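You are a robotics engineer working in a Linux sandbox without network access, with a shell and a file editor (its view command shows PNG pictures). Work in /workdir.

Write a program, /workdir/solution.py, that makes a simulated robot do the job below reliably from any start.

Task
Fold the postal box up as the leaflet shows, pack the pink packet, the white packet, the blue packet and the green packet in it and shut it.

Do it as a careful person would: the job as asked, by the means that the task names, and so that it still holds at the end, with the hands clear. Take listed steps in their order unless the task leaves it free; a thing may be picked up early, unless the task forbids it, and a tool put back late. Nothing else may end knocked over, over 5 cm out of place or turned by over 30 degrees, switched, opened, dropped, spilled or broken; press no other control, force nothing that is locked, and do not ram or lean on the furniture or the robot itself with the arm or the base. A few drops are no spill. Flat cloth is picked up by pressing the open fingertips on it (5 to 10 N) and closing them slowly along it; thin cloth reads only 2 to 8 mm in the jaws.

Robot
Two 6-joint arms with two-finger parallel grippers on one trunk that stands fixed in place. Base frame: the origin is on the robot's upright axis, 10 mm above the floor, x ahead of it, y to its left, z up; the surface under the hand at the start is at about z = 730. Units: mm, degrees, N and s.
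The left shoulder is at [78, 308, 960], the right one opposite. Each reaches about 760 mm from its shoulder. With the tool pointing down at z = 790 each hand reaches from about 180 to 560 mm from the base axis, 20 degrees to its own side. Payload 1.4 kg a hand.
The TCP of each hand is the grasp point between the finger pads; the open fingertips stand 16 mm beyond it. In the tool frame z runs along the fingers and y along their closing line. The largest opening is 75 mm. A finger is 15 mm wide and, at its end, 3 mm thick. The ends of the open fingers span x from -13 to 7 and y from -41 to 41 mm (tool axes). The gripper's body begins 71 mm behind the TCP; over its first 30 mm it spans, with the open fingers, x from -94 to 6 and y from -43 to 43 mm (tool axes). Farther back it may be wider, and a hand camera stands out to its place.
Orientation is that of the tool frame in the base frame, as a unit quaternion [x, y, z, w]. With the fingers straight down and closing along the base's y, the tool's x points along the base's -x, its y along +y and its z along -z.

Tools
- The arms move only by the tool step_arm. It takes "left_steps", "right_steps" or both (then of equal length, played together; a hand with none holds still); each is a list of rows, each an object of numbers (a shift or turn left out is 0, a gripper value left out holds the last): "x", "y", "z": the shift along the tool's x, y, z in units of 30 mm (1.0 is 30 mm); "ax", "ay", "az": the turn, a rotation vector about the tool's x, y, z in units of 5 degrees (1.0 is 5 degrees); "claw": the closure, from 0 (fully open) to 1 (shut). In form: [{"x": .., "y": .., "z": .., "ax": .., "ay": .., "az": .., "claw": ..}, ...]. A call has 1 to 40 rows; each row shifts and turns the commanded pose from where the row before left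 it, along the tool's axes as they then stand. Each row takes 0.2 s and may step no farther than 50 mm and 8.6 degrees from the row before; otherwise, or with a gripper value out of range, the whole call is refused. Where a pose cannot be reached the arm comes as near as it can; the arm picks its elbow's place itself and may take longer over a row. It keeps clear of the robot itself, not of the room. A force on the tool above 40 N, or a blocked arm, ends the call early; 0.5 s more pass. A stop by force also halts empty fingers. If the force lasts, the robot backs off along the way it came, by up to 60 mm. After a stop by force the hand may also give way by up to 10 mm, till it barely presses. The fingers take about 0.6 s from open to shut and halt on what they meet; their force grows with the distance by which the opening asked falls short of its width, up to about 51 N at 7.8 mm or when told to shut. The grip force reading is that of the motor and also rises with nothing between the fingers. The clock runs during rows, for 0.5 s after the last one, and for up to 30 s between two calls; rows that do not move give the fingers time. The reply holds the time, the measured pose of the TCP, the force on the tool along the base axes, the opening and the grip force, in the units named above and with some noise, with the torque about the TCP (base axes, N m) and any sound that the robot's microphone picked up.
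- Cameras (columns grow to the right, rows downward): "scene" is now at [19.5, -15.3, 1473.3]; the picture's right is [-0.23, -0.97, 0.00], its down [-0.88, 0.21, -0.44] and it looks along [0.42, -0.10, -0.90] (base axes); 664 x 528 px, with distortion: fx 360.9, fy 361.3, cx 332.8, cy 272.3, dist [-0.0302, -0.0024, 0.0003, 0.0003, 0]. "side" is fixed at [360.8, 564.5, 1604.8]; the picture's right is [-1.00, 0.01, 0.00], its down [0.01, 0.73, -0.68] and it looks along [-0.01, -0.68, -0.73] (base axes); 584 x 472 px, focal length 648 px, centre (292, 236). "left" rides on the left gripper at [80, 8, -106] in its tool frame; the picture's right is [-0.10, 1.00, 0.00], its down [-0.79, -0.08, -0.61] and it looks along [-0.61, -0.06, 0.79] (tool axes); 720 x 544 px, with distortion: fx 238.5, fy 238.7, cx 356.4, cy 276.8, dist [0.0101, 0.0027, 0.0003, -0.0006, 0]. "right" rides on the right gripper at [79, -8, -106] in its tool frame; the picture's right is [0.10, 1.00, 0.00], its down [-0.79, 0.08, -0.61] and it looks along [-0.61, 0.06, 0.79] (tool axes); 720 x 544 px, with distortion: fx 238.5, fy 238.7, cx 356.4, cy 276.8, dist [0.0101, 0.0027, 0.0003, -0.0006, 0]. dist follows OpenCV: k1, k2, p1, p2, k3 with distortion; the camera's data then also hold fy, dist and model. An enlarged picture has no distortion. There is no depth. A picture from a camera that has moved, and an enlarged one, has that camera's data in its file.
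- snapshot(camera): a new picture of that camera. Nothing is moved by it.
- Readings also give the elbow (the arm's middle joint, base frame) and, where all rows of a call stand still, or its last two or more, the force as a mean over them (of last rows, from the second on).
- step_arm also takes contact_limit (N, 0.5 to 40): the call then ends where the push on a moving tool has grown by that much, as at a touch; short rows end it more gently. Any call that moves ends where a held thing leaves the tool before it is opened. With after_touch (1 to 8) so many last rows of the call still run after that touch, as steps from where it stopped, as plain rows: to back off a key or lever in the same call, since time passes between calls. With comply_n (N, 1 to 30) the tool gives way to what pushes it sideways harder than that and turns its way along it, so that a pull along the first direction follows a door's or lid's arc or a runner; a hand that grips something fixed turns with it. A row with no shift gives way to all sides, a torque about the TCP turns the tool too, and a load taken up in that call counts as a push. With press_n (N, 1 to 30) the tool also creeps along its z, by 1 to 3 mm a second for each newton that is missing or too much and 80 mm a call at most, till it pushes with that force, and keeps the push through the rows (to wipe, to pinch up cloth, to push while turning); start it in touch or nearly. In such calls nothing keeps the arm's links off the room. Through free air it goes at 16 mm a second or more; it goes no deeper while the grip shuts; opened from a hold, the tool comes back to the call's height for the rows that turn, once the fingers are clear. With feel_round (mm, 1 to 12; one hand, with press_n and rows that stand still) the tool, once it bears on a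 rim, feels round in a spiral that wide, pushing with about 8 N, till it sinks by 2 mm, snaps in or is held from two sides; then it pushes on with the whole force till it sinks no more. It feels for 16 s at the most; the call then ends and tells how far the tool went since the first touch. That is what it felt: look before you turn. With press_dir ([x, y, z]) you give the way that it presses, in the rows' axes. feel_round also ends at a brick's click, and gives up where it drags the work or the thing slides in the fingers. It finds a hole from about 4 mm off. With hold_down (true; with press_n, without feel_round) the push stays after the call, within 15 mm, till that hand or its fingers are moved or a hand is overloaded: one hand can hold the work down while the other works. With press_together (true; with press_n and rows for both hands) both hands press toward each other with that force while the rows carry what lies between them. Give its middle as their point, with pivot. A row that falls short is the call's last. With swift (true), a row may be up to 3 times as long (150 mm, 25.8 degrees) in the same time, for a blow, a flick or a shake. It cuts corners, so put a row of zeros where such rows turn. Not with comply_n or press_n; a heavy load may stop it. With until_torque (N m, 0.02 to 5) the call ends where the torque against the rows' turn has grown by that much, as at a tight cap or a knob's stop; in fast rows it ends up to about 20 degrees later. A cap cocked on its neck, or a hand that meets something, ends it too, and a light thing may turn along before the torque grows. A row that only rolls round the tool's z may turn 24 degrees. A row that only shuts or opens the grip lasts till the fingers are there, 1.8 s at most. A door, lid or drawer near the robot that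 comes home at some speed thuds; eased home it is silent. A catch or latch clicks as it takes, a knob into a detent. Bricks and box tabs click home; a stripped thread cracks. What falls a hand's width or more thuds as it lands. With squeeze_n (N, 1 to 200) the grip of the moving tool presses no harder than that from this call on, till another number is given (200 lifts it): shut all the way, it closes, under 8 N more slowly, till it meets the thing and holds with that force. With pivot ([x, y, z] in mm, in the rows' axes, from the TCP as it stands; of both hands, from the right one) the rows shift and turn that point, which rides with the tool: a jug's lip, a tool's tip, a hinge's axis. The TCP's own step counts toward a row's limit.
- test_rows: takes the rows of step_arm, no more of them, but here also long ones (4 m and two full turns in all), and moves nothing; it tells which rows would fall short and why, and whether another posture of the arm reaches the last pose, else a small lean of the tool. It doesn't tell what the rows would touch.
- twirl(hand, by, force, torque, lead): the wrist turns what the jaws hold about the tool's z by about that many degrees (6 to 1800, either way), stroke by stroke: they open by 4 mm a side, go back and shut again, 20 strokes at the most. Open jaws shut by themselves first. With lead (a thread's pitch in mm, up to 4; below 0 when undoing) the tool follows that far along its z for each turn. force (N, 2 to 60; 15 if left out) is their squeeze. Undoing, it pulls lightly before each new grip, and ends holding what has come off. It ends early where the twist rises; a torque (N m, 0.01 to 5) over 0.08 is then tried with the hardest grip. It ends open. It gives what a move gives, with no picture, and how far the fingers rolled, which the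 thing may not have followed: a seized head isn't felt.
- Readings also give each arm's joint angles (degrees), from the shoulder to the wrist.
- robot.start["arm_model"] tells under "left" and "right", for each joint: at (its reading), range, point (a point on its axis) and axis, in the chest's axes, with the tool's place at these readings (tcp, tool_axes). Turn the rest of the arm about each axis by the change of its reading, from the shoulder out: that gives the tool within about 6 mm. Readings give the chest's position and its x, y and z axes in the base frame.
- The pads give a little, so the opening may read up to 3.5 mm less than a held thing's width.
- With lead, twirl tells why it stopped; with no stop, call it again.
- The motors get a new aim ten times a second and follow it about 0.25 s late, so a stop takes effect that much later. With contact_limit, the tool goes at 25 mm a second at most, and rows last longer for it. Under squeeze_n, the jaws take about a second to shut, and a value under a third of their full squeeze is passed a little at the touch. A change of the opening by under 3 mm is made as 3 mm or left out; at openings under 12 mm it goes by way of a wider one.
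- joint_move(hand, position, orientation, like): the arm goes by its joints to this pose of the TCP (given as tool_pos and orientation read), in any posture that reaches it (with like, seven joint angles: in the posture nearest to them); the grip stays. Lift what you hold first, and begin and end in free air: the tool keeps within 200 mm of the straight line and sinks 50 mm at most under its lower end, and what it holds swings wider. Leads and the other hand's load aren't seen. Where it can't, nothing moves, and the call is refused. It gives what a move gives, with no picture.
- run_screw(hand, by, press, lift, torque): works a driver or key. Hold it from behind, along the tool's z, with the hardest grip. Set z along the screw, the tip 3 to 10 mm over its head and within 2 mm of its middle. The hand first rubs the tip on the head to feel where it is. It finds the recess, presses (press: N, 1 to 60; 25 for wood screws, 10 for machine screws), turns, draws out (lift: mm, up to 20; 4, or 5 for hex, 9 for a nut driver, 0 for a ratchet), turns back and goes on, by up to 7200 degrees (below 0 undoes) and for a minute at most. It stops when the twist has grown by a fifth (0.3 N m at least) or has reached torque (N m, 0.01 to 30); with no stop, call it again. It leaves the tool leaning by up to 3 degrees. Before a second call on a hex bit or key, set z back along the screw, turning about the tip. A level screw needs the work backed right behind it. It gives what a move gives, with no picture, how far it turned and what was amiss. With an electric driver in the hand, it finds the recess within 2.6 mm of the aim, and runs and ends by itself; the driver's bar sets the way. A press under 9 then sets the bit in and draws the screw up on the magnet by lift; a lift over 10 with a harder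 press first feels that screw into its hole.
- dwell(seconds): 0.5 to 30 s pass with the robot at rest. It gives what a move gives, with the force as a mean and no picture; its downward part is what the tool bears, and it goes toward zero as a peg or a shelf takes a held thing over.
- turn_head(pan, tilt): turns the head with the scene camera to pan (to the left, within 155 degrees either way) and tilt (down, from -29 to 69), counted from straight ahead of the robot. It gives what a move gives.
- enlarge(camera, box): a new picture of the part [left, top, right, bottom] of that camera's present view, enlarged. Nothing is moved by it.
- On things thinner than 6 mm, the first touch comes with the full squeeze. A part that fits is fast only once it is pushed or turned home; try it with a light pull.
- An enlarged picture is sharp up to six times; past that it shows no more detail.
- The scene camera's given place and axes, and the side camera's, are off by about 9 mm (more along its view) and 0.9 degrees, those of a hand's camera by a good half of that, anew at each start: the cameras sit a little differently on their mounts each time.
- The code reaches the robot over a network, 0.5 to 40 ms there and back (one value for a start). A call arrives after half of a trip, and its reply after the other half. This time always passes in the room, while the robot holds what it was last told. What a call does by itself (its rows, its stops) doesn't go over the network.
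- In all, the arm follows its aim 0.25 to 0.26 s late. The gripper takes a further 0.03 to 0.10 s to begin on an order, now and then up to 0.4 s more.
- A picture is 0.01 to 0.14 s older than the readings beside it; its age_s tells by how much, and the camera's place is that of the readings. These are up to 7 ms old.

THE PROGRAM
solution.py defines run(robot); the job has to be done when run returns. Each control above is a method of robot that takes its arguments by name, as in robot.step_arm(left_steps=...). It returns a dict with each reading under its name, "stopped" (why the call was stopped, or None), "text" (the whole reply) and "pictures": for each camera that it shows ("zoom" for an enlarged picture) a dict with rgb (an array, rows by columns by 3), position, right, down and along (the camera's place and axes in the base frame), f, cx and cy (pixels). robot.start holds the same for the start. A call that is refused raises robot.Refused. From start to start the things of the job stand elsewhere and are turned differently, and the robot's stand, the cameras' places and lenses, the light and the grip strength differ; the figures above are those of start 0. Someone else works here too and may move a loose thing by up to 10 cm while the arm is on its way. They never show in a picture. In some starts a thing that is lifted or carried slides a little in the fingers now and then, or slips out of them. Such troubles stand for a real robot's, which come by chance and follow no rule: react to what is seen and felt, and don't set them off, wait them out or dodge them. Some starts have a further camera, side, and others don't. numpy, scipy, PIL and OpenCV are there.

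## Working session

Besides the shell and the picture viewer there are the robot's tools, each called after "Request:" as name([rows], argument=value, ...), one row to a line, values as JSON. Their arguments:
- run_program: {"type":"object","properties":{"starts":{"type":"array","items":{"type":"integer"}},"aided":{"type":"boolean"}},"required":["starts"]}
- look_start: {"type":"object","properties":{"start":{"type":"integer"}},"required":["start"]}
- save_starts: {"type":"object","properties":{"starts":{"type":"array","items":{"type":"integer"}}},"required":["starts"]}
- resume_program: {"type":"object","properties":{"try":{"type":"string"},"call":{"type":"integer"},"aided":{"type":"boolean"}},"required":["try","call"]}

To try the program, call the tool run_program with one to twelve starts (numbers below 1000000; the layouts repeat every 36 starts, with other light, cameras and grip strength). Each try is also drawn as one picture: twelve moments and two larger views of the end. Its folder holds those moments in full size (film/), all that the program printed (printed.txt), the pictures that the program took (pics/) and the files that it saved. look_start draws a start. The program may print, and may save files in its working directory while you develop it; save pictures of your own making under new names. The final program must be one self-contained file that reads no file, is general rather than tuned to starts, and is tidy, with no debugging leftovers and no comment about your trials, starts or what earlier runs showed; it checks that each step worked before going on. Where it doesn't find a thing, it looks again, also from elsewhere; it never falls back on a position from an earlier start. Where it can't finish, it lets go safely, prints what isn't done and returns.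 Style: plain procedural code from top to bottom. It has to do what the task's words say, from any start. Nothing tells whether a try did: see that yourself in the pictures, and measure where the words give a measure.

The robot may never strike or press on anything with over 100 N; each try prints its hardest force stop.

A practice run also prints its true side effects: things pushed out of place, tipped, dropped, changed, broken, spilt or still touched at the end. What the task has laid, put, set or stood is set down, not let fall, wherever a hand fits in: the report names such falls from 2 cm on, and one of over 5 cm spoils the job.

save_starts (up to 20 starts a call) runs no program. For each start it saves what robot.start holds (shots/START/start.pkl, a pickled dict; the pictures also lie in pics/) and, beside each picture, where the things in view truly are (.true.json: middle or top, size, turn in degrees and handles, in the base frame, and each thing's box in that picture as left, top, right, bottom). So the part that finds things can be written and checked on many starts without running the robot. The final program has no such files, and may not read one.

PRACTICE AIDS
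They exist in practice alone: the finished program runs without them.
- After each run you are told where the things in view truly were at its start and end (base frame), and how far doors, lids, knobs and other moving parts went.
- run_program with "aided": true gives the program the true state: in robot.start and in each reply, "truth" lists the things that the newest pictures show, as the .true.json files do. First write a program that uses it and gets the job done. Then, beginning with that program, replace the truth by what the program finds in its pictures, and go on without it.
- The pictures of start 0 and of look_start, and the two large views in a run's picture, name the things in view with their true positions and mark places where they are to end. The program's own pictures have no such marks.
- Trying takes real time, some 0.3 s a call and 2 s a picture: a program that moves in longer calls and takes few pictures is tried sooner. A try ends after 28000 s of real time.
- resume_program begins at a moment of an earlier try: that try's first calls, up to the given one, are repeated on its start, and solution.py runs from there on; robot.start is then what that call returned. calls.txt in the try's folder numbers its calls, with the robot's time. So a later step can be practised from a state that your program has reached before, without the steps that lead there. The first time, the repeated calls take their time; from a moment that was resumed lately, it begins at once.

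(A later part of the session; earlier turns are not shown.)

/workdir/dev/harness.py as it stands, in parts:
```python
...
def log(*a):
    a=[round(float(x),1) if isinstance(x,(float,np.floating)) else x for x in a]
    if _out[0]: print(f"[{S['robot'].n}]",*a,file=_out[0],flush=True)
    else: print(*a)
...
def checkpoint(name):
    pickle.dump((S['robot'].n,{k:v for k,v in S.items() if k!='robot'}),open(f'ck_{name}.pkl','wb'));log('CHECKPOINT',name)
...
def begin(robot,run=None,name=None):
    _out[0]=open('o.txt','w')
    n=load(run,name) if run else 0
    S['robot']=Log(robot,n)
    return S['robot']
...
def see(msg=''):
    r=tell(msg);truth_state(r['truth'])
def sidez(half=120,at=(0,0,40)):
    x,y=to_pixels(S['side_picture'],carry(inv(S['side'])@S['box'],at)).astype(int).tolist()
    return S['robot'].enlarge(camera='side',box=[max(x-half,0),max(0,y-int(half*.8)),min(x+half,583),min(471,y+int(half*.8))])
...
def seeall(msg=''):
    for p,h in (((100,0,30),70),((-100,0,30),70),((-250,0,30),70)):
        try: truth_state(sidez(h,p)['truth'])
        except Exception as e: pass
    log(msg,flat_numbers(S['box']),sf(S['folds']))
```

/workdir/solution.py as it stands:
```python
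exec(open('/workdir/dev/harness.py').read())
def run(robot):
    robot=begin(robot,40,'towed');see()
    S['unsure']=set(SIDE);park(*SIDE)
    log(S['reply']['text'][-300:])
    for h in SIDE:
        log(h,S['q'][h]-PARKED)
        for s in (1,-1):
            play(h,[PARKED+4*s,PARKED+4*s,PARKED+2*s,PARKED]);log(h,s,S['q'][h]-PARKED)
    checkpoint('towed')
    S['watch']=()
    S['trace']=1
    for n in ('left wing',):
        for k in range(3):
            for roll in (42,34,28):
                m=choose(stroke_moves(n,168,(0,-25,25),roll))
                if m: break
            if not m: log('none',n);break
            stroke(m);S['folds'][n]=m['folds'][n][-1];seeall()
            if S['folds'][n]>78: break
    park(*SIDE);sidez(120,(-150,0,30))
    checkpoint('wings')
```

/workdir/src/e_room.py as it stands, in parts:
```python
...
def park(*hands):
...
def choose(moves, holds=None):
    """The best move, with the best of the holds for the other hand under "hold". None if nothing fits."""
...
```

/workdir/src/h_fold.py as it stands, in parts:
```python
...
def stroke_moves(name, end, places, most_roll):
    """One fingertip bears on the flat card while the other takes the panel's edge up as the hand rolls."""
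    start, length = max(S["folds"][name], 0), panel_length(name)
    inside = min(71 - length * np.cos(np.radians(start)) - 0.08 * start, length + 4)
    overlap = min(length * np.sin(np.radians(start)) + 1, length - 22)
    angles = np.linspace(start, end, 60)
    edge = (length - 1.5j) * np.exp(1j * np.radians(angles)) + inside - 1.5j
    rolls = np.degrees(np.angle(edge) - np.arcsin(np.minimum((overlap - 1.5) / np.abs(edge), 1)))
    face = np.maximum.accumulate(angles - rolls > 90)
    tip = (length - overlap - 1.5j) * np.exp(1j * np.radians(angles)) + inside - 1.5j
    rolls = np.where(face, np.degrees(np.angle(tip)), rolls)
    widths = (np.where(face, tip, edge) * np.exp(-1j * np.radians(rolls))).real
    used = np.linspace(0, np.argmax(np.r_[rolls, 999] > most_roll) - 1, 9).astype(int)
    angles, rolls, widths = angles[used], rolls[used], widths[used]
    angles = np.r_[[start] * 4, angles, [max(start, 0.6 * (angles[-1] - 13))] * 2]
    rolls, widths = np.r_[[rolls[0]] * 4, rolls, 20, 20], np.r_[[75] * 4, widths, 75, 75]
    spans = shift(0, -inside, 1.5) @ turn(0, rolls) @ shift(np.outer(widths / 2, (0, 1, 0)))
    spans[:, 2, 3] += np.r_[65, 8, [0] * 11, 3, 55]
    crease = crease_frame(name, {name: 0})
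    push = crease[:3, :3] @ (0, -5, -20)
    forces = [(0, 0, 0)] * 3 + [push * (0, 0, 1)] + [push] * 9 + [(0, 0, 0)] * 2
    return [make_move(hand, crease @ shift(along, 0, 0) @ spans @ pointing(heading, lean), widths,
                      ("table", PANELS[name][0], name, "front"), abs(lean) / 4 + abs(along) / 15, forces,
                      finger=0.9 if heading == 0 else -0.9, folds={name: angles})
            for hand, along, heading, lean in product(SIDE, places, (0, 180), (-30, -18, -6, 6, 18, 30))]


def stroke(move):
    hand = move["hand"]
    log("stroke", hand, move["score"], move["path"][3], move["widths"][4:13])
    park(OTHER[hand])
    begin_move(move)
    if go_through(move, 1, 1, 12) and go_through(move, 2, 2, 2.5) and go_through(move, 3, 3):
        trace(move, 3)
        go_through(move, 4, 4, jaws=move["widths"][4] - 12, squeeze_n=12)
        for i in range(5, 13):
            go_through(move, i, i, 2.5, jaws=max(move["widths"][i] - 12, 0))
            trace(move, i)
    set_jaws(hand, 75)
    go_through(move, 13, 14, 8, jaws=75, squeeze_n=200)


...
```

```bash
cd /workdir && dev/o
```

```text
/workdir/runs/041_start25
[570]  ([471.0, 22.0, 736.0], 51.0, 0) 
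[572] t_width: 0.0
right_finger_force: 41.2
right_joint angles: [-45.3, 10.3, 0.0, 80.8, 79.5, 89.5, -0.5]
right_elbow: [107.2, -348.0, 1220.0]
chest position: [0.0, 0.0, 960.0]
chest axes: [[1.0, 0.0, 0.0], [0.0, 1.0, 0.0], [0.0, 0.0, 1.0]]
head pan, tilt: [0.1, 62.0]
stops so far: 1, the hardest at 42 N
[572] left [-0.3 -0.5  0.7 -0.3 -0.  -0.2]
[573] left 1 [ 0.2  0.5  1.2 -0.2  0.6  0.2]
[574] left -1 [-0.5 -0.1 -0.9 -0.1 -0.5 -0.7]
[574] right [-0.3  0.3  0.7 -0.5 -0.6 -0.5]
[575] right 1 [0.4 0.7 0.4 0.5 0.3 0.5]
[576] right -1 [-0.5 -1.  -0.1 -0.4 -0.5 -0.7]
[576] CHECKPOINT towed
[576] stroke right 49.5 [ 10.5  35.2 114.5  18.5  77.2 -35. ] [71.  70.8 70.1 68.7 67.2 65.3 62.3 59.6 55.5]
[581] 3 LW 1/1  | err -3 -0 -1 | F 1 -3 -25 w 75 0 | box 0 0 -0 0
[583] 5 LW 9/8  | err -5 5 -2 | F -0 2 -20 w 69 8 | box -0 -1 -0 0
[584] 6 LW 18/15  | err -6 5 -2 | F -1 2 -17 w 68 12 | box -0 -1 -0 0
[585] 7 LW 29/1  | err -6 9 -3 | F -1 3 -16 w 58 0 | box -0 -1 -0 0
[586] 8 LW 37/1  | err -6 10 -5 | F -1 3 -13 w 55 0 | box -0 -1 -0 0
[587] 9 LW 46/1  | err -6 9 -5 | F -1 4 -13 w 54 0 | box -0 -1 -0 0
[588] 10 LW 57/1  | err -6 9 -6 | F -1 3 -17 w 50 0 | box -0 -1 -0 0
[589] 11 LW 66/1  | err -6 10 -7 | F -1 3 -17 w 46 0 | box -0 -1 -0 0
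[590] 12 LW 77/1  | err -5 9 -7 | F -1 3 -18 w 41 0 | box -0 -1 -0 0
[595]  [472.  21.  51.] front 90 top 79 inner 100 RS 89 RFE 90 RBE -3 LS 89 LFE 90 LBE 84 LW 1
[595] stroke right 48.5 [ 10.3  35.3 114.2  18.7  77.2 -35.2] [71.  70.7 70.  68.6 67.1 65.2 62.1 59.4 55.4]
[599] 3 LW 1/1  | err -2 -0 -1 | F 0 -3 -22 w 75 0 | box 0 0 -0 0
[601] 5 LW 10/9  | err -4 5 -2 | F -0 2 -19 w 70 11 | box -0 -1 -0 0
[602] 6 LW 18/17  | err -4 6 -2 | F -1 2 -17 w 69 8 | box -0 -1 -0 0
[603] 7 LW 29/2  | err -4 11 -4 | F -1 2 -16 w 56 0 | box -0 -1 -0 0
[604] 8 LW 38/2  | err -4 10 -4 | F -1 3 -14 w 56 0 | box -0 -1 -0 0
[605] 9 LW 46/2  | err -4 11 -5 | F -1 4 -13 w 52 0 | box -0 -1 -0 0
[606] 10 LW 58/2  | err -5 10 -6 | F -0 2 -19 w 50 0 | box -0 -1 -0 0
[607] 11 LW 66/2  | err -4 11 -7 | F -0 2 -18 w 45 0 | box -0 -1 -0 0
[608] 12 LW 78/2  | err -4 10 -7 | F -0 2 -19 w 42 0 | box -0 -1 -0 0
[613]  [473.  20.  51.] front 90 top 79 inner 100 RS 89 RFE 90 RBE -3 LS 89 LFE 90 LBE 84 LW 2
[613] stroke right 47.4 [ 10.1  35.5 113.9  18.9  77.1 -35.4] [70.9 70.6 69.9 68.4 66.8 64.9 61.8 59.2 55.1]
[617] 3 LW 2/2  | err -3 0 -1 | F 0 -3 -23 w 75 0 | box 0 -0 -0 0
[619] 5 LW 11/10  | err -5 5 -2 | F -0 2 -19 w 71 12 | box -0 -1 -0 0
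[620] 6 LW 19/19  | err -5 6 -2 | F -1 2 -17 w 70 9 | box -0 -1 -0 0
[621] 7 LW 30/4  | err -5 11 -4 | F -1 2 -16 w 56 0 | box -0 -1 -0 0
[622] 8 LW 39/4  | err -5 11 -4 | F -1 2 -16 w 56 0 | box -0 -1 -0 0
[623] 9 LW 47/4  | err -5 11 -5 | F -1 4 -13 w 52 0 | box -0 -1 -0 0
[624] 10 LW 58/4  | err -5 11 -6 | F -0 2 -18 w 48 0 | box -0 -1 1 0
[625] 11 LW 67/4  | err -5 10 -6 | F -0 2 -20 w 48 0 | box -0 -1 1 0
[626] 12 LW 78/4  | err -4 9 -6 | F -0 1 -20 w 43 0 | box -0 -1 1 0
[631]  [474.  19.  52.] front 90 top 79 inner 100 RS 89 RFE 90 RBE -3 LS 89 LFE 90 LBE 84 LW 4
[633] CHECKPOINT wings
```

```bash
cd /workdir && sed -n '/^def pinch_moves/,/^def list_finger_edges/p' dev/h_fold_hook.py; cat runs/022_start25/solution.py; cat runs/022_start25/o.txt | cut -c1-200 | head -50
```

```text
def pinch_moves(name, length, start, end, places):
    """One fingertip bears on the floor while the other takes the panel's edge up, from start to end degrees."""
    crease = crease_frame(name, {name: 0})
    angles = np.radians(np.linspace(start, end, 7))
    inside = 71 - length
    edge = (length - 1.5j) * np.exp(1j * angles) + inside - 1.5j
    first_roll = np.clip(start - 55, -2, 30)
    height = (edge[0] * np.exp(-1j * np.radians(first_roll))).imag
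    rolls = np.minimum(np.degrees(np.angle(edge) - np.arcsin(height / np.abs(edge))), 36)
    widths = np.r_[75, 75, 75, 75, (edge * np.exp(-1j * np.radians(rolls))).real]
    spans = shift(0, -inside, 1.5) @ turn(0, np.r_[[first_roll] * 4, rolls]) @ shift(np.outer(widths / 2, (0, 1, 0)))
    spans = np.concatenate([spans, [spans[-1], shift(0, 0, 25) @ spans[-1] @ shift(0, 0, 50)]])
    spans[:2] = shift([(0, 0, 60), (0, 0, 8)]) @ spans[:2]
    push = crease[:3, :3] @ ((0, -5, -20) if start < 8 else (0, -3, -17))
    forces = [(0, 0, 0)] * 3 + [push * (0, 0, 1)] + [push] * 7 + [(0, 0, 0)] * 2
    return [make_move(hand, crease @ shift(along, 0, 0) @ spans @ pointing(heading, lean), np.r_[widths, widths[-1], 75],
                      ("table", PANELS[name][0], name, "front"), abs(lean) / 4 + abs(along) / 15, forces,
                      finger=0.9 if heading == 0 else -0.9,
                      folds={name: np.r_[[start] * 4, np.degrees(angles), end, end - 25]})
            for hand, along, heading, lean in product(SIDE, places, (0, 180), (-30, -18, -6, 6, 18, 30))]


def pinch_up(name, length, end, places):
    """Fold a panel that lies on the table up toward end degrees."""
    start = S["folds"][name]
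    move = choose(pinch_moves(name, length, start, end, places))
    if move is None:
        return False
    hand = move["hand"]
    log("pinch", name, hand, move["score"], move["path"][3])
    park(OTHER[hand])
    begin_move(move)
    if go_through(move, 1, 1, 12) and go_through(move, 2, 2, 2.5) and go_through(move, 3, 3):
        st(hand, "press")
        shut = move["widths"][10] - (8 if end < 80 else 0)
        go_through(move, 4, 4, jaws=shut, squeeze_n=12 if start < 8 else 9)
        take_readings(S["robot"].dwell(seconds=0.5))
        st(hand, "shut")
        go_through(move, 5, 10, 2.5, jaws=shut)
        take_readings(S["robot"].dwell(seconds=S.get("dwell", 0.5)))
        st(hand, "up"); tell("up", hand)
    slide(hand, tip_pose(hand), jaws=75)
    slide(hand, S["box"] @ move["tips"][12], 10, squeeze_n=200)
    return True


def list_finger_edges():
exec(open('/workdir/dev/harness.py').read())
def run(robot):
    robot=begin(robot,21,'sides');see();S['trace']=1
    for name in ('left side','right side'):
        s=1 if name[0]=='r' else -1
        a=np.linspace(S['folds'][name],162,14)
        t=time.time()
        log(push(push_moves(name,{name:a},crease_moment(name,a)/35,[(0,35),(-40,35),(40,35)],(0,.3)),floor_holds([(x,y*s) for x in (-115,-50,50,115) for y in (-50,10)],20)));see()
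    park('left','right');see()
    checkpoint('sides')
[198]  ([383.0, -2.0, 736.0], 61.0, 0) {}
[198] push right 25.8 29.4 [ 19.2  57.5  68.7  42.4  56.9 -34.5] [ 24.5  50.1  85.9  29.2  58.  -28.4] [ 0.5  0.3 -0.8] [-0.9  0.1 -0.5]
[207] 2 {'left side': (60, 61.4)} err [-4.3  1.9 -5.6] F [ 0.1  0.  -0.2] ff [-0.  0.  0.] [-0.  0.  0.]
[208] 3 {'left side': (68, 72.4)} err [-1.3  5.2 -0.9] F [0.3 1.  1. ] ff [-0.   1.6  0.7] [-0.  0.  0.]
[210] 4 {'left side': (75, 82.9)} err [-1.2  7.5 -0.9] F [0.5 1.7 1.2] ff [-0.   3.5  0.9] [-0.  0.  0.]
[211] 5 {'left side': (83, 87.6)} err [-1.1  4.9 -0.7] F [0.4 3.2 0.7] ff [-0.   5.3  0.6] [-0.  0.  0.]
[213] 6 {'left side': (91, 100.5)} err [-1.8  8.6 -1.8] F [0.3 4.  0.5] ff [-0.   7.1 -0.1] [-0.  0.  0.]
[214] 7 {'left side': (99, 109.9)} err [-2.5  9.7 -3.3] F [-0.7  4.6  0.7] ff [-0.   8.8 -1.4] [-0.  0.  0.]
[216] 8 {'left side': (107, 115.1)} err [-2.7  8.  -3.7] F [-0.7  5.3 -1.1] ff [-0.  10.2 -3.1] [-0.  0.  0.]
[217] 9 {'left side': (115, 126.8)} err [-2.8  9.  -6.3] F [-1.1  5.3 -0.6] ff [-0.  11.1 -5.1] [-0.  0.  0.]
[218] 10 {'left side': (123, 127.8)} err [-2.9  4.4 -4.9] F [-1.7  4.2 -0.3] ff [-0.  10.9 -7. ] [-0.  0.  0.]
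[219] 11 {'left side': (131, 134.3)} err [-3.1  3.2 -5. ] F [-1.   4.  -2.6] ff [-0.  10.4 -8.9] [-0.  0.  0.]
[220] 12 {'left side': (138, 134.6)} err [-2.6 -0.9 -2.4] F [-0.5  3.8 -3.7] ff [ -0.    9.5 -10.7] [-0.  0.  0.]
[221] 13 {'left side': (146, 135.8)} err [-2.1 -4.7  0.1] F [ 0.4  3.2 -7. ] ff [ -0.    8.4 -12.5] [-0.  0.  0.]
[223] 14 {'left side': (154, 138.3)} err [-2.5 -7.5  2. ] F [  2.3   2.9 -12.3] ff [ -0.    6.9 -14.2] [-0.  0.  0.]
[224] 15 {'left side': (162, 140.3)} err [ -1.2 -11.9   2.7] F [  3.7   2.5 -15.2] ff [ -0.    5.1 -15.7] [-0.  0.  0.]
[225] 15 {'left side': (162, 141.7)} err [ -0.7 -10.3   2.3] F [  3.9   3.8 -15.6] ff [ -0.    5.1 -15.7] [-0.  0.  0.]
[226] pushed ([383.0, -2.0, 736.0], 61.0, 0) {'left side': 141.7, 'right side': 45.8, 'left back ear': -14.4, 'left front ear': -14.4}
[229] True
[230]  ([384.0, -2.0, 736.0], 61.0, 0) {'left side': 80.7, 'right side': 45.8, 'left back ear': -2.1, 'left front ear': -2.1}
[230] push left 5.8 40.5 [ 27.2  19.5 145.4   2.1  79.4  89. ] [ 27.5  29.3 128.7   8.9  79.5  89.2] [-0.2 -0.3 -1. ] [-1.   0.   0.2]
[241] 2 {'right side': (46, 45.8)} err [ 0.5 -0.7 -1.9] F [-1.3 -1.  -3.8] ff [ 0. -0.  0.] [-0.  0.  0.]
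[242] 3 {'right side': (55, 60.9)} err [-0.6 -6.1  3.1] F [ 0.5 -1.1  1.2] ff [ 0.  -1.7  1.2] [-0.  0.  0.]
[244] 4 {'right side': (64, 71.6)} err [-0.1 -9.   5.6] F [ 1.3 -1.7  3.2] ff [ 0.  -3.6  1.8] [-0.  0.  0.]
[245] 5 {'right side': (73, 81.5)} err [  0.  -10.9   3.7] F [-0.2 -3.5 -0.7] ff [ 0.  -5.8  1.8] [-0.  0.  0.]
[247] 6 {'right side': (82, 84.5)} err [ 0.8 -6.6  2.6] F [ 0.7 -4.1  3.2] ff [ 0.  -8.   1.2] [ 0.5 -0.9 -1. ]
[248] 7 {'right side': (90, 92.4)} err [ 2.8 -8.1  2.3] F [-0.3 -5.5  1. ] ff [  0.  -10.   -0.1] [ 1.5 -2.6 -1. ]
[250] 8 {'right side': (99, 99.4)} err [ 3.1 -6.6  0.9] F [-1.  -5.5 -0.9] ff [  0.  -10.7  -1.8] [ 1.5 -2.6 -1. ]
[251] 9 {'right side': (108, 100.7)} err [ 3.2 -1.5 -2.2] F [-1.1 -5.2 -1.6] ff [  0.  -11.1  -3.7] [ 1.5 -2.6 -1. ]
[252] 10 {'right side': (117, 105.5)} err [ 2.   1.5 -1.8] F [-1.  -4.8 -1.8] ff [  0.  -11.1  -5.7] [ 1.5 -2.6 -1. ]
[253] 11 {'right side': (126, 116.9)} err [ 3.4  0.2 -1.6] F [-0.5 -4.1 -1.4] ff [  0.  -10.7  -7.8] [ 1.5 -2.6 -1. ]
[254] 12 {'right side': (135, 128.0)} err [ 2.2  0.7 -1.9] F [-1.8 -3.9 -5. ] ff [  0.   -9.9 -10. ] [ 1.5 -2.6 -1. ]
[255] 13 {'right side': (144, 135.5)} err [ 2.9  2.4 -1.5] F [-2.1 -3.6 -7. ] ff [  0.   -8.7 -12.1] [ 1.5 -2.6 -1. ]
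[257] 14 {'right side': (153, 138.4)} err [1.2 5.6 1.6] F [ -3.7  -3.6 -11.7] ff [  0.   -7.1 -14. ] [ 1.5 -2.6 -1. ]
[258] 15 {'right side': (162, 141.5)} err [1.8 7.4 4.8] F [ -6.   -4.9 -19.5] ff [  0.   -5.1 -15.7] [ 1.5 -2.6 -1. ]
[259] 15 {'right side': (162, 144.1)} err [1.4 7.8 1.6] F [ -8.1  -8.1 -27.3] ff [  0.   -5.1 -15.7] [ 1.5 -2.6 -1. ]
[260] pushed ([387.0, -2.0, 736.0], 60.0, 0) {'right side': 144.1, 'left back ear': -2.0, 'right front ear': -14.0, 'left side': 80.7, 'right back ear': -14.2}
[263] True
[264]  ([387.0, -2.0, 736.0], 60.0, 0) {'left back ear': -2.0, 'right side': 79.0, 'right front ear': -3.3, 'left side': 80.7, 'right back ear': -3.5}
[267]  ([387.0, -2.0, 736.0], 60.0, 0) {}
[267] CHECKPOINT sides
```

```bash
cd /workdir && ls runs/ | tr '\n' ' '; ls dev; for r in 018 019 020 021; do echo == $r; cut -c1-170 runs/${r}_start25/o.txt | head -24; done
```

```text
003_start20 004_start20 005_start20 006_start25 007_start25 008_start25 009_start25 010_start25 011_start25 012_start25 013_start25 014_start25 015_start25 016_start25 017_start25 018_start25 019_start25 020_start25 021_start25 022_start25 023_start25 024_start25 025_start25 026_start25 027_start25 028_start25 029_start25 030_start25 031_start25 032_start25 033_start25 034_start25 035_start25 036_start25 037_start25 038_start25 039_start25 040_start25 041_start25 a.png
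b.png
base0.py
c.png
cal25.pkl
cal25b.pkl
dry.py
exp.py
h_fold_hook.py
harness.py
hinges.py
kin0.py
m0.png
m1.png
m2.png
mont.py
o
ortho.py
rect.py
summ.py
t.py
t2.py
t3.py
vis0.py
== 018
[99] press right tip [ 28.3 123.   -0.7] want [ 29.9 120.    2. ] dq [ 0.2  0.2  0.3 -0.2 -0.4  0.2] F [ 4.1  0.1 20.1] 75.0 0.0
[99] room 23.8
[100] w 56 right tip [ 29.2 110.6  14.1] want [ 30.  116.   18.8] dq [-0.3  1.2 -1.4  0.7  1.1  0.1] F [-5.5  8.3 20.5] 54.9 0.1
[101]  ([400.0, -2.0, 736.0], 61.0, 0) {'right side': 8.9}
[104] after ([399.0, -1.0, 736.0], 61.0, 0) {'right side': 8.9}
[109] press right tip [ 29.2 122.1   0. ] want [ 29.9 120.    2. ] dq [ 0.2  0.2  0.2 -0.2 -0.1  0.1] F [ 6.7 -1.6 15.3] 75.0 0.0
[109] room 36.7
[110] w 65 right tip [ 28.5 115.4   5.5] want [ 29.9 117.7   8.5] dq [ 0.2  0.4 -0.1  0.   1.2  0.1] F [-4.3  6.2 16.1] 66.0 6.7
[111]  ([399.0, -1.0, 736.0], 62.0, 0) {'right side': 24.3}
[111] room 25.2
[112] w 58 right tip [ 29.5 110.6  14.5] want [ 30.  112.6  18.2] dq [ 0.4  0.9 -1.4  0.9  1.9  0.2] F [-6.3  6.9 15.4] 59.5 0.0
[113]  ([399.0, -1.0, 736.0], 62.0, 0) {'right side': 49.3}
[113] room 13.4
[114] w 51 right tip [ 30.3 104.3  16.6] want [ 30.  105.6  19.8] dq [ 0.2  1.9 -3.4  2.   1.1  0.2] F [-4.9  6.3 17.2] 50.6 0.1
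[115]  ([412.0, -13.0, 736.0], 59.0, 0) {'right side': 24.3}
[115] room 11.8
[116] w 33 right tip [30.2 97.3 10.2] want [30.  98.4 13.8] dq [ 0.4  0.5 -0.8  0.   1.6  0.5] F [-0.8  5.7 16.7] 31.6 0.1
[117]  ([412.0, -13.0, 736.0], 59.0, 0) {'right side': 24.3}
[120] after ([412.0, -13.0, 736.0], 59.0, 0) {'right side': 24.3}
== 019
[99] press right tip [ -52.1 -118.8   -0.1] want [ -50.1 -119.9    1.7] dq [ 0.1 -0.1  0.7 -0.4  0.4 -0. ] F [-0.5  1.3 20.6] 75.0 0.0
[100] w 70 right tip [ -51.  -113.8   -0.2] want [ -50.1 -119.5    1.7] dq [ 0.5 -0.1  0.6  0.1  0.1  0.1] F [-0.7 -2.7 19. ] 72.5 11.2
[101]  ([399.0, -1.0, 736.0], 61.0, 0) {}
[102] w 69 right tip [ -53.2 -109.9    6.5] want [ -50.1 -118.2   10. ] dq [ 0.1 -0.2  1.   0.3 -1.5  0. ] F [ 1.5 -6.4 18.5] 70.9 11.7
[103]  ([399.0, -1.0, 736.0], 61.0, 0) {'left side': 19.8}
[104] w 65 right tip [-52.2 -99.1  11.9] want [ -50.1 -113.1   18.6] dq [ 0.7 -0.2  0.9  0.9 -1.9  0.6] F [-0.1 -4.4 17.4] 49.7 0.1
[105]  ([399.0, -1.0, 736.0], 61.0, 0) {'left side': 15.2}
[106] w 59 right tip [-52.7 -90.1  12. ] want [ -50.1 -105.    24.4] dq [ 1.2  0.5  0.5  1.9 -1.9  0.4] F [-1.  -1.3 21.1] 37.2 0.1
[107]  ([399.0, -1.0, 736.0], 61.0, 0) {'left side': 15.2}
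[108] w 51 right tip [-50.2 -88.2  14.6] want [-50.1 -99.   23.7] dq [ 1.   0.4  0.1  2.  -1.5  0.2] F [-2.2 -2.4 22.2] 36.9 0.1
[109]  ([399.0, -1.0, 736.0], 61.0, 0) {'left side': 15.2}
[110] w 36 right tip [-50.  -87.7  14.5] want [-50.1 -94.8  17.7] dq [ 0.9  0.  -0.2  2.  -0.4 -0.4] F [-1.8 -1.7 23.6] 36.8 0.1
[111]  ([399.0, -1.0, 736.0], 61.0, 0) {'left side': 15.2}
[113] eased ([400.0, -1.0, 736.0], 61.0, 0) {'left side': 15.2}
[115] after ([392.0, 1.0, 736.0], 61.0, 0) {'left side': 15.2}
[120] press right tip [ 28.9 121.4  -1. ] want [ 29.9 120.    1.7] dq [ 0.   0.5 -0.3  0.2 -0.4  0. ] F [-4.6 -0.2 17.6] 75.0 0.0
[121] w 70 right tip [ 28.6 116.4  -1.1] want [ 29.9 119.5   1.7] dq [-0.4  0.4 -0.  -0.   0.1 -0.1] F [ 4.3  4.1 19.2] 71.4 11.4
[122]  ([392.0, 2.0, 736.0], 61.0, 0) {'left side': 15.2}
[123] w 69 right tip [ 28.4 113.9   6. ] want [ 29.9 118.3  10. ] dq [ 0.2  0.5 -0.1 -0.   1.9  0.2] F [-3.1  6.5 21.1] 70.2 14.5
[124]  ([392.0, 2.0, 736.0], 61.0, 0) {'right side': 18.6, 'left side': 15.2}
[125] w 65 right tip [ 29.1 109.2  15. ] want [ 30.  113.2  18.6] dq [ 0.1  0.2 -0.1 -0.2  1.7  0.1] F [ 3.7  5.7 19.3] 63.3 7.9
[126]  ([392.0, 2.0, 736.0], 61.0, 0) {'right side': 43.4, 'left side': 15.2}
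[127] w 59 right tip [ 29.  100.5  14.3] want [ 30.  105.   24.4] dq [-0.1  1.2 -0.9 -0.5  1.4 -0. ] F [ 8.5  2.  17.7] 39.3 0.1
[128]  ([395.0, -1.0, 736.0], 61.0, 0) {'right side': 27.3, 'left side': 15.2}
== 020
[98] TEXT right hand would fall short: row 24 (row 24: the arm would meet the robot's body; short by 6.0 mm and 6.0 degrees; no clear posture reaches the last pose from h
[102] TEXT right hand would fall short: row 24 (row 24: the arm would meet the robot's body; short by 8.0 mm and 3.0 degrees; no clear posture reaches the last pose from 
[103] TEXT right hand would fall short: row 23, 24 (row 23: the arm would meet the other arm; short by 9.0 mm and 1.0 degrees; no clear posture reaches the last pose from
[104] TEXT right hand would fall short: row 24 (row 24: the arm would meet the robot's body; short by 8.0 mm and 3.0 degrees; no clear posture reaches the last pose from 
[106] TEXT right hand would fall short: row 24 (row 24: the arm would meet the robot's body; short by 9.0 mm and 4.0 degrees; no clear posture reaches the last pose from 
[109] TEXT right hand would fall short: row 24 (row 24: the arm would meet the other arm; short by 5.0 mm and 1.0 degrees; no clear posture reaches the last pose from her
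[114] TEXT right hand would fall short: row 24 (row 24: the arm would meet the robot's body; short by 5.0 mm and 3.0 degrees; no clear posture reaches the last pose from 
[118] TEXT right hand would fall short: row 24 (row 24: the arm would meet the robot's body; short by 4.0 mm and 2.0 degrees; no clear posture reaches the last pose from 
[183] TEXT right hand would fall short: row 24 (row 24: the arm would meet the other arm; short by 4.0 mm and 1.0 degrees; no clear posture reaches the last pose from her
[196] TEXT right hand would fall short: row 23, 24 (row 23: the arm would meet the robot's body; short by 10.0 mm and 4.0 degrees; no clear posture reaches the last pose 
[198] TEXT right hand would fall short: row 24 (row 24: the arm would meet the robot's body; short by 1.0 mm and 4.0 degrees; no clear posture reaches the last pose from 
[212] TEXT right hand would fall short: row 22, 23, 24 (row 22: the arm would meet the robot's body; short by 7.0 mm and 3.0 degrees; no clear posture reaches the last po
[225] TEXT right hand would fall short: row 24 (row 24: the arm would meet the other arm; short by 4.0 mm and 4.0 degrees; no clear posture reaches the last pose from her
[229] TEXT right hand would fall short: row 23, 24 (row 23: the arm would meet the other arm; short by 5.0 mm and 1.0 degrees; no clear posture reaches the last pose from
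[239] TEXT right hand would fall short: row 24 (row 24: the arm would meet the other arm; short by 4.0 mm and 1.0 degrees; no clear posture reaches the last pose from her
[241] TEXT right hand would fall short: row 24 (row 24: the arm would meet the other arm; short by 21.0 mm and 6.0 degrees; no clear posture reaches the last pose from he
== 021
[95]  ([399.0, -1.0, 736.0], 61.0, 0) {}
[95] pinch left side right 56.6 [ 27.9  67.4  51.2  58.   85.2 -29.1]
[100] press right tip [ -24.7 -121.1   -1. ] want [ -22.1 -121.     2.3] dq [-0.1 -0.3  1.4 -1.   0.2 -0.1] F [ 5.7 -3.6 20.7] 75.0 0.0
[102] shut right tip [ -22.4 -115.1   -0.8] want [ -22.1 -119.     2.4] dq [ 0.2 -0.1  0.9 -0.5 -0.4  0.1] F [ 1.9 -6.3 16.4] 71.0 8.2
[104] up right tip [ -25.4 -107.6   12.8] want [ -22.1 -112.9   18.5] dq [-0.2 -0.   0.8  0.1 -1.9 -0.1] F [ 2.5 -5.7 17.8] 64.0 8.3
[105] up ([399.0, -1.0, 736.0], 61.0, 0) {'left side': 40.9}
[107] True
[108]  ([398.0, -1.0, 736.0], 61.0, 0) {'left side': 16.7}
[108] pinch left side right 56.6 [ 27.9  67.1  51.8  57.7  85.2 -29.1]
[112] press right tip [ -23.2 -121.3   -0.5] want [ -22.1 -121.     2.3] dq [-0.   0.1  0.4 -0.4  0.3 -0. ] F [-4.4  4.  17.2] 74.9 0.0
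[114] shut right tip [ -21.2 -115.6    0. ] want [ -22.1 -118.     2.4] dq [ 0.2 -0.4  1.4 -1.3 -0.3  0.1] F [ 3.7 -5.  15.8] 67.9 6.7
[116] up right tip [ -21.8 -104.8   13.8] want [-22.1 -93.6  11.1] dq [-1.  -0.   0.  -1.6  0.6 -1.2] F [ 0.9 -6.6 18.5] 41.9 6.6
[117] up ([386.0, 5.0, 736.0], 62.0, 0) {'left side': 57.0}
[119] True
[120]  ([380.0, 8.0, 736.0], 62.0, 0) {'left side': 28.0}
[120] pinch left side right 56.6 [ 29.9  64.   58.   54.5  85.3 -28.1]
[124] press right tip [ -23.6 -121.    -0.4] want [ -22.1 -121.     2.3] dq [ 0.1  0.2  0.4 -0.3  0.4  0.1] F [ 0.8  0.3 16.8] 74.9 0.6
[126] shut right tip [ -21.9 -113.6   -0.2] want [ -22.1 -116.2    2.5] dq [ 0.1 -0.2  1.  -0.9 -0.5  0.1] F [ 1.4 -2.9 14.9] 63.7 6.1
[128] up right tip [ -21.9 -102.6   12.1] want [-22.1 -93.6  11.1] dq [-0.9  0.1 -0.  -1.3  0.3 -0.6] F [-0.9 -7.  17.9] 36.9 9.8
[129] up ([368.0, 13.0, 736.0], 63.0, 0) {'left side': 73.0}
[131] True
[132]  ([361.0, 16.0, 736.0], 63.0, 0) {'left side': 37.9}
[132] pinch left side right 58.5 [ 33.6  68.1  49.5  58.5  85.4 -25.4]
[136] press right tip [   2.9 -120.2   -0.6] want [   5.9 -121.     2.3] dq [ 0.  -0.1  1.  -0.4  0.3 -0. ] F [-3.   1.5 16.4] 74.9 0.1
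```

```bash
cd /workdir && python3 - <<'E'
p='src/h_fold.py';s=open(p).read()
s=s.replace("push = crease[:3, :3] @ (0, -5, -20)\n","push = crease[:3, :3] @ S['sp']\n")
s=s.replace("squeeze_n=12)\n        for i in range(5, 13):","squeeze_n=S['sq'])\n        for i in range(5, 13):")
open(p,'w').write(s)
E
cat > solution.py <<'E'
exec(open('/workdir/dev/harness.py').read())
def run(robot):
    robot=begin(robot,41,'towed');see()
    S['watch']=()
    S['trace']=1
    for n,sq,sp in (('left wing',22,(0,-7,-28)),('right wing',18,(0,-5,-25)),('flap',26,(0,-8,-30))):
        for k in range(2):
            S['sq'],S['sp']=(sq,sp) if S['folds'][n]<10 else (14,(0,-3,-22))
            for roll in (42,34,28):
                m=choose(stroke_moves(n,168,(0,-25,25),roll))
                if m: break
            if not m: log('none',n);break
            stroke(m);S['folds'][n]=m['folds'][n][-1];seeall()
            if S['folds'][n]>78: break
    park(*SIDE);sidez(120,(-150,0,30))
    checkpoint('wings')
E
python3 dev/dry.py 100
```

```text
top 79 inner 100 flap 93 RS 89 RFE 90 RBE -3 RW 93 LS 89 LFE 90 LBE 84 LW 93
[688] CHECKPOINT wings
 dry time 0.7
```

Request:
resume_program(try="041_start25", call=576, aided=true)

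```text
start 25: the program ran to its end; ended at 1037 s after 108 calls; force stops 2, the hardest at 44 N; side effects: none; picture: runs/042_start25/film.png
truly, at the start (base frame, mm): postal box middle [399.0, -1.0, 736.0], turned 151.0 degrees; packet middle [579.0, 335.0, 748.0], turned -2.0 degrees; postal box inside top [398.0, -2.0, 738.0], turned 151.0 degrees; packet middle [517.0, 255.0, 744.0], turned 3.0 degrees; packet middle [587.0, 162.0, 745.0], turned -153.0 degrees; packet middle [694.0, 255.0, 749.0], turned -61.0 degrees; postal box back wall middle [344.0, -103.0, 736.0], turned to -0.0 degrees (shut 90.0, open 0.0); postal box right back ear middle [229.0, -40.0, 736.0], turned to 0.0 degrees (shut 90.0, open 0.0); postal box lid middle [291.0, -200.0, 736.0], turned to 0.0 degrees (shut 90.0, open 0.0); postal box right side middle [284.0, 61.0, 736.0], turned to 0.0 degrees (shut 90.0, open 0.0); postal box right lid wing middle [183.0, -145.0, 736.0], turned to 0.0 degrees (shut 90.0, open 0.0); postal box left back ear middle [459.0, -164.0, 736.0], turned to 0.0 degrees (shut 90.0, open 0.0); postal box left side middle [514.0, -63.0, 736.0], turned to 0.0 degrees (shut 90.0, open 0.0); postal box right front ear middle [340.0, 165.0, 736.0], turned to -0.0 degrees (shut 90.0, open 0.0); postal box left lid wing middle [395.0, -260.0, 736.0], turned to 0.0 degrees (shut 90.0, open 0.0); postal box front wall middle [454.0, 101.0, 736.0], turned to -0.0 degrees (shut 90.0, open 0.0)
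truly, at the end (base frame, mm): postal box middle [484.0, 56.0, 736.0], turned 140.0 degrees; packet middle [579.0, 335.0, 748.0], turned -2.0 degrees; postal box inside top [482.0, 54.0, 738.0], turned 140.0 degrees; packet middle [517.0, 255.0, 744.0], turned 3.0 degrees; packet middle [587.0, 162.0, 745.0], turned -153.0 degrees; packet middle [694.0, 255.0, 749.0], turned -61.0 degrees; plywood divider middle [93.0, -647.0, 793.0], turned -127.0 degrees; plywood divider middle [71.0, -677.0, 793.0], turned -127.0 degrees; plywood divider middle [48.0, -708.0, 793.0], turned -127.0 degrees; plywood divider middle [25.0, -738.0, 793.0], turned -127.0 degrees; divider holder middle [48.0, -708.0, 747.0], turned -127.0 degrees; postal box lid flap middle [268.0, -197.0, 739.0], turned to 9.9 degrees (shut 90.0, open 0.0); plywood divider middle [3.0, -769.0, 793.0], turned -127.0 degrees
truly, parts that move: postal box back wall turns from 90 (shut) to 0 (open) degrees: -0 at the start, -0.1 to -0 on the way, -0 at the end; postal box right back ear turns from 90 (shut) to 0 (open) degrees: 0 at the start, -3.4 to 0 on the way, -3.4 at the end; postal box lid turns from 90 (shut) to 0 (open) degrees: 0 at the start, -1 to 0.1 on the way, 0 at the end; postal box right side turns from 90 (shut) to 0 (open) degrees: 0 at the start, 0 to 88.9 on the way, 88.8 at the end; postal box right lid wing turns from 90 (shut) to 0 (open) degrees: 0 at the start, 0 to 8.6 on the way, 0.2 at the end; postal box left back ear turns from 90 (shut) to 0 (open) degrees: 0 at the start, 0 to 83.8 on the way, 83.7 at the end; postal box left side turns from 90 (shut) to 0 (open) degrees: 0 at the start, 0 to 88.9 on the way, 88.8 at the end; postal box right front ear turns from 90 (shut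) to 0 (open) degrees: -0 at the start, -0 to 89.6 on the way, 89.6 at the end
```

```bash
cd /workdir && dev/o
```

```text
/workdir/runs/042_start25
[577]  ([471.0, 22.0, 736.0], 51.0, 0) 
[577] stroke right 42.6 [ 14.3  41.9 102.   33.3  85.2 -32.8] [71.  70.8 70.1 68.7 67.2 65.3 62.3 59.6 55.5]
[582] 3 LW 1/1  | err -1 0 -1 | F -1 -4 -30 w 75 1 | box 0 0 -0 0
[584] 5 LW 9/8  | err -2 5 -3 | F -0 3 -24 w 70 20 | box -0 -1 -0 0
[585] 6 LW 18/17  | err -3 6 -2 | F -0 3 -22 w 69 21 | box -0 -1 -0 0
[586] 7 LW 29/28  | err -3 5 -3 | F -0 5 -20 w 63 14 | box -0 -1 -0 0
[587] 8 LW 37/34  | err -3 2 -4 | F 0 6 -18 w 58 10 | box -0 -1 -0 0
[588] 9 LW 46/40  | err -3 2 -4 | F -0 8 -17 w 55 7 | box 0 0 -0 0
[589] 10 LW 57/47  | err -3 2 -6 | F -0 8 -19 w 51 2 | box 0 1 -0 0
[590] 11 LW 66/52  | err -4 2 -9 | F -1 9 -20 w 48 3 | box 0 3 -0 0
[591] STOPPED stopped in row 3 (right hand): the held thing left the tool; the commanded pose is now the measured one
[592] 12 LW 77/24  | err -5 5 -10 | F -1 8 -23 w 41 0 | box 1 11 -2 0
[597]  [461.  34.  49.] front 90 top 79 inner 100 RS 89 RFE 90 RBE -3 LS 89 LFE 90 LBE 84 LW 24
[597] stroke right 55.6 [ 19.3  46.8  95.3  44.8  91.8 -26.1] [69.2 67.6 64.9 61.4 57.2 52.2 46.6 40.4 33.5]
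[602] 3 LW 24/-0  | err -3 6 0 | F -1 -4 -24 w 74 0 | box 0 0 -0 0
[604] 5 LW 34/3  | err -3 2 -2 | F 1 -0 -17 w 55 0 | box 0 1 -0 0
[605] 6 LW 46/10  | err -2 3 -2 | F 1 0 -16 w 51 0 | box 0 1 -0 0
[606] 7 LW 58/10  | err -3 3 -3 | F 2 2 -15 w 49 0 | box 0 1 -0 0
[607] 8 LW 70/10  | err -3 2 -3 | F 2 3 -14 w 45 0 | box 1 1 -0 0
[608] 9 LW 83/10  | err -4 3 -4 | F 1 3 -16 w 41 0 | box 1 1 -0 0
[609] 10 LW 95/10  | err -4 2 -5 | F 1 3 -17 w 36 0 | box 1 1 -0 0
[610] 11 LW 107/10  | err -3 4 -6 | F 1 3 -18 w 27 0 | box 1 1 -0 0
[611] 12 LW 119/10  | err -2 2 -6 | F 1 4 -17 w 22 0 | box 1 1 -0 0
[616]  [458.  38.  49.] front 90 top 79 inner 100 RS 89 RFE 90 RBE -3 LS 89 LFE 90 LBE 84 LW 10
[616] stroke right 25.6 [54.2 48.7 96.6 53.4 90.4  9. ] [71.1 70.8 70.2 69.2 67.3 65.4 63.2 60.7 56.7]
[620] 3 RW 0/0  | err -4 14 2 | F 1 1 -23 w 75 0 | box 0 0 -0 0
[622] 5 RW 9/1  | err -5 5 0 | F 1 -2 -21 w 59 0 | box 0 0 -0 0
[623] 6 RW 17/1  | err -4 4 0 | F 2 -3 -19 w 59 0 | box 0 0 -0 0
[624] 7 RW 26/1  | err -4 3 -1 | F 2 -3 -20 w 59 0 | box 0 0 -0 0
[625] 8 RW 37/1  | err -4 2 -2 | F 2 -4 -20 w 55 0 | box 0 0 -0 0
[626] 9 RW 46/1  | err -4 3 -2 | F 3 -4 -20 w 54 0 | box 0 0 -0 0
[627] 10 RW 54/1  | err -4 2 -3 | F 3 -5 -19 w 50 0 | box 0 0 -0 0
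[628] 11 RW 63/1  | err -4 2 -3 | F 2 -5 -20 w 50 0 | box 0 0 -0 0
[629] 12 RW 74/1  | err -4 2 -4 | F 2 -6 -21 w 45 0 | box 0 0 -0 0
[634]  [457.  38.  49.] front 90 top 79 inner 101 RS 89 RFE 90 RBE -3 RW 1 LS 89 LFE 90 LBE 84 LW 10
[634] stroke right 25.6 [54.3 48.6 96.8 53.3 90.4  9.1] [71.  70.7 70.1 68.6 67.1 65.2 62.2 59.5 55.4]
[638] 3 RW 1/1  | err -2 12 1 | F 1 1 -24 w 75 0 | box 0 0 -0 0
[640] 5 RW 9/9  | err -2 6 0 | F 1 -3 -22 w 61 13 | box 0 0 -0 0
[641] 6 RW 18/0  | err -2 4 0 | F 2 -3 -20 w 58 0 | box 0 0 -0 0
[642] 7 RW 29/0  | err -2 3 -1 | F 1 -3 -22 w 58 0 | box 0 0 -0 0
[643] 8 RW 38/0  | err -2 2 -2 | F 2 -3 -20 w 54 0 | box 0 0 -0 0
[644] 9 RW 46/0  | err -2 2 -2 | F 2 -4 -20 w 54 0 | box 0 0 -0 0
[645] 10 RW 58/0  | err -2 1 -4 | F 2 -5 -21 w 49 0 | box 0 0 -0 0
[646] 11 RW 66/0  | err -2 2 -4 | F 3 -6 -19 w 48 0 | box 0 0 -0 0
[647] 12 RW 77/0  | err -1 2 -5 | F 2 -6 -21 w 44 0 | box 0 0 -0 0
[652]  [456.  38.  49.] front 90 top 79 inner 101 RS 89 RFE 90 RBE -3 LS 89 LFE 90 LBE 84 LW 10
[652] stroke right 45.2 [  6.4  30.3 134.8  27.2  76.   49.3] [71.1 70.8 70.2 69.2 67.3 65.4 63.2 60.7 56.7]
[656] 3 flap 0/0  | err -7 12 -0 | F -5 2 -34 w 75 0 | box 1 1 -1 0
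[658] 5 flap 9/8  | err -1 11 -0 | F 2 2 -35 w 63 20 | box -1 1 -0 0
[659] 6 flap 17/16  | err -1 12 -1 | F 2 2 -34 w 62 18 | box -1 1 -0 0
[660] 7 flap 26/24  | err -1 12 -1 | F 2 1 -33 w 60 16 | box -1 1 -0 0
[661] 8 flap 37/35  | err -1 12 -2 | F 3 -1 -31 w 57 10 | box -1 1 -0 0
[662] 9 flap 46/42  | err -1 13 -2 | F 4 -1 -29 w 54 8 | box -1 1 -0 0
[663] STOPPED stopped in row 2 (right hand): the arm was blocked (hand on something outside); the commanded pose is now the measured one
[663] 10 flap 54/20  | err -19 23 18 | F -0 0 -0 w 52 0 | box -1 1 -1 0
[664] STOPPED stopped in row 6 (right hand): the force on the tool passed its limit at 40 N (the readings are from after the stop); the commanded pose is now the measured one
[664] 11 flap 63/20  | err -0 14 5 | F 0 -0 0 w 48 0 | box 11 -4 -0 0
[665] STOPPED stopped in row 7 (right hand): the arm was blocked (hand on something outside); the commanded pose is now the measured one
[665] 12 flap 74/20  | err 1 15 8 | F -0 0 0 w 44 0 | box 23 -7 1 0
[670]  [488.  58.  51.] front 90 top 79 inner 101 flap 20 RS 89 RFE 90 RBE -3 LS 89 LFE 90 LBE 84 LW 10
[670] stroke right 38.7 [ 13.7  27.9 131.8  23.3  84.4  56.2] [69.5 68.1 66.2 63.8 60.  56.5 52.4 48.  41.9]
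[675] STOPPED stopped in row 2 (right hand): the force on the tool passed its limit at 44 N (the readings are from after the stop); the commanded pose is now the measured one
[680]  [484.  56.  50.] front 90 top 79 inner 101 flap 10 RS 89 RFE 90 RBE -3 LS 89 LFE 90 LBE 84 LW 10
[684] CHECKPOINT wings
```

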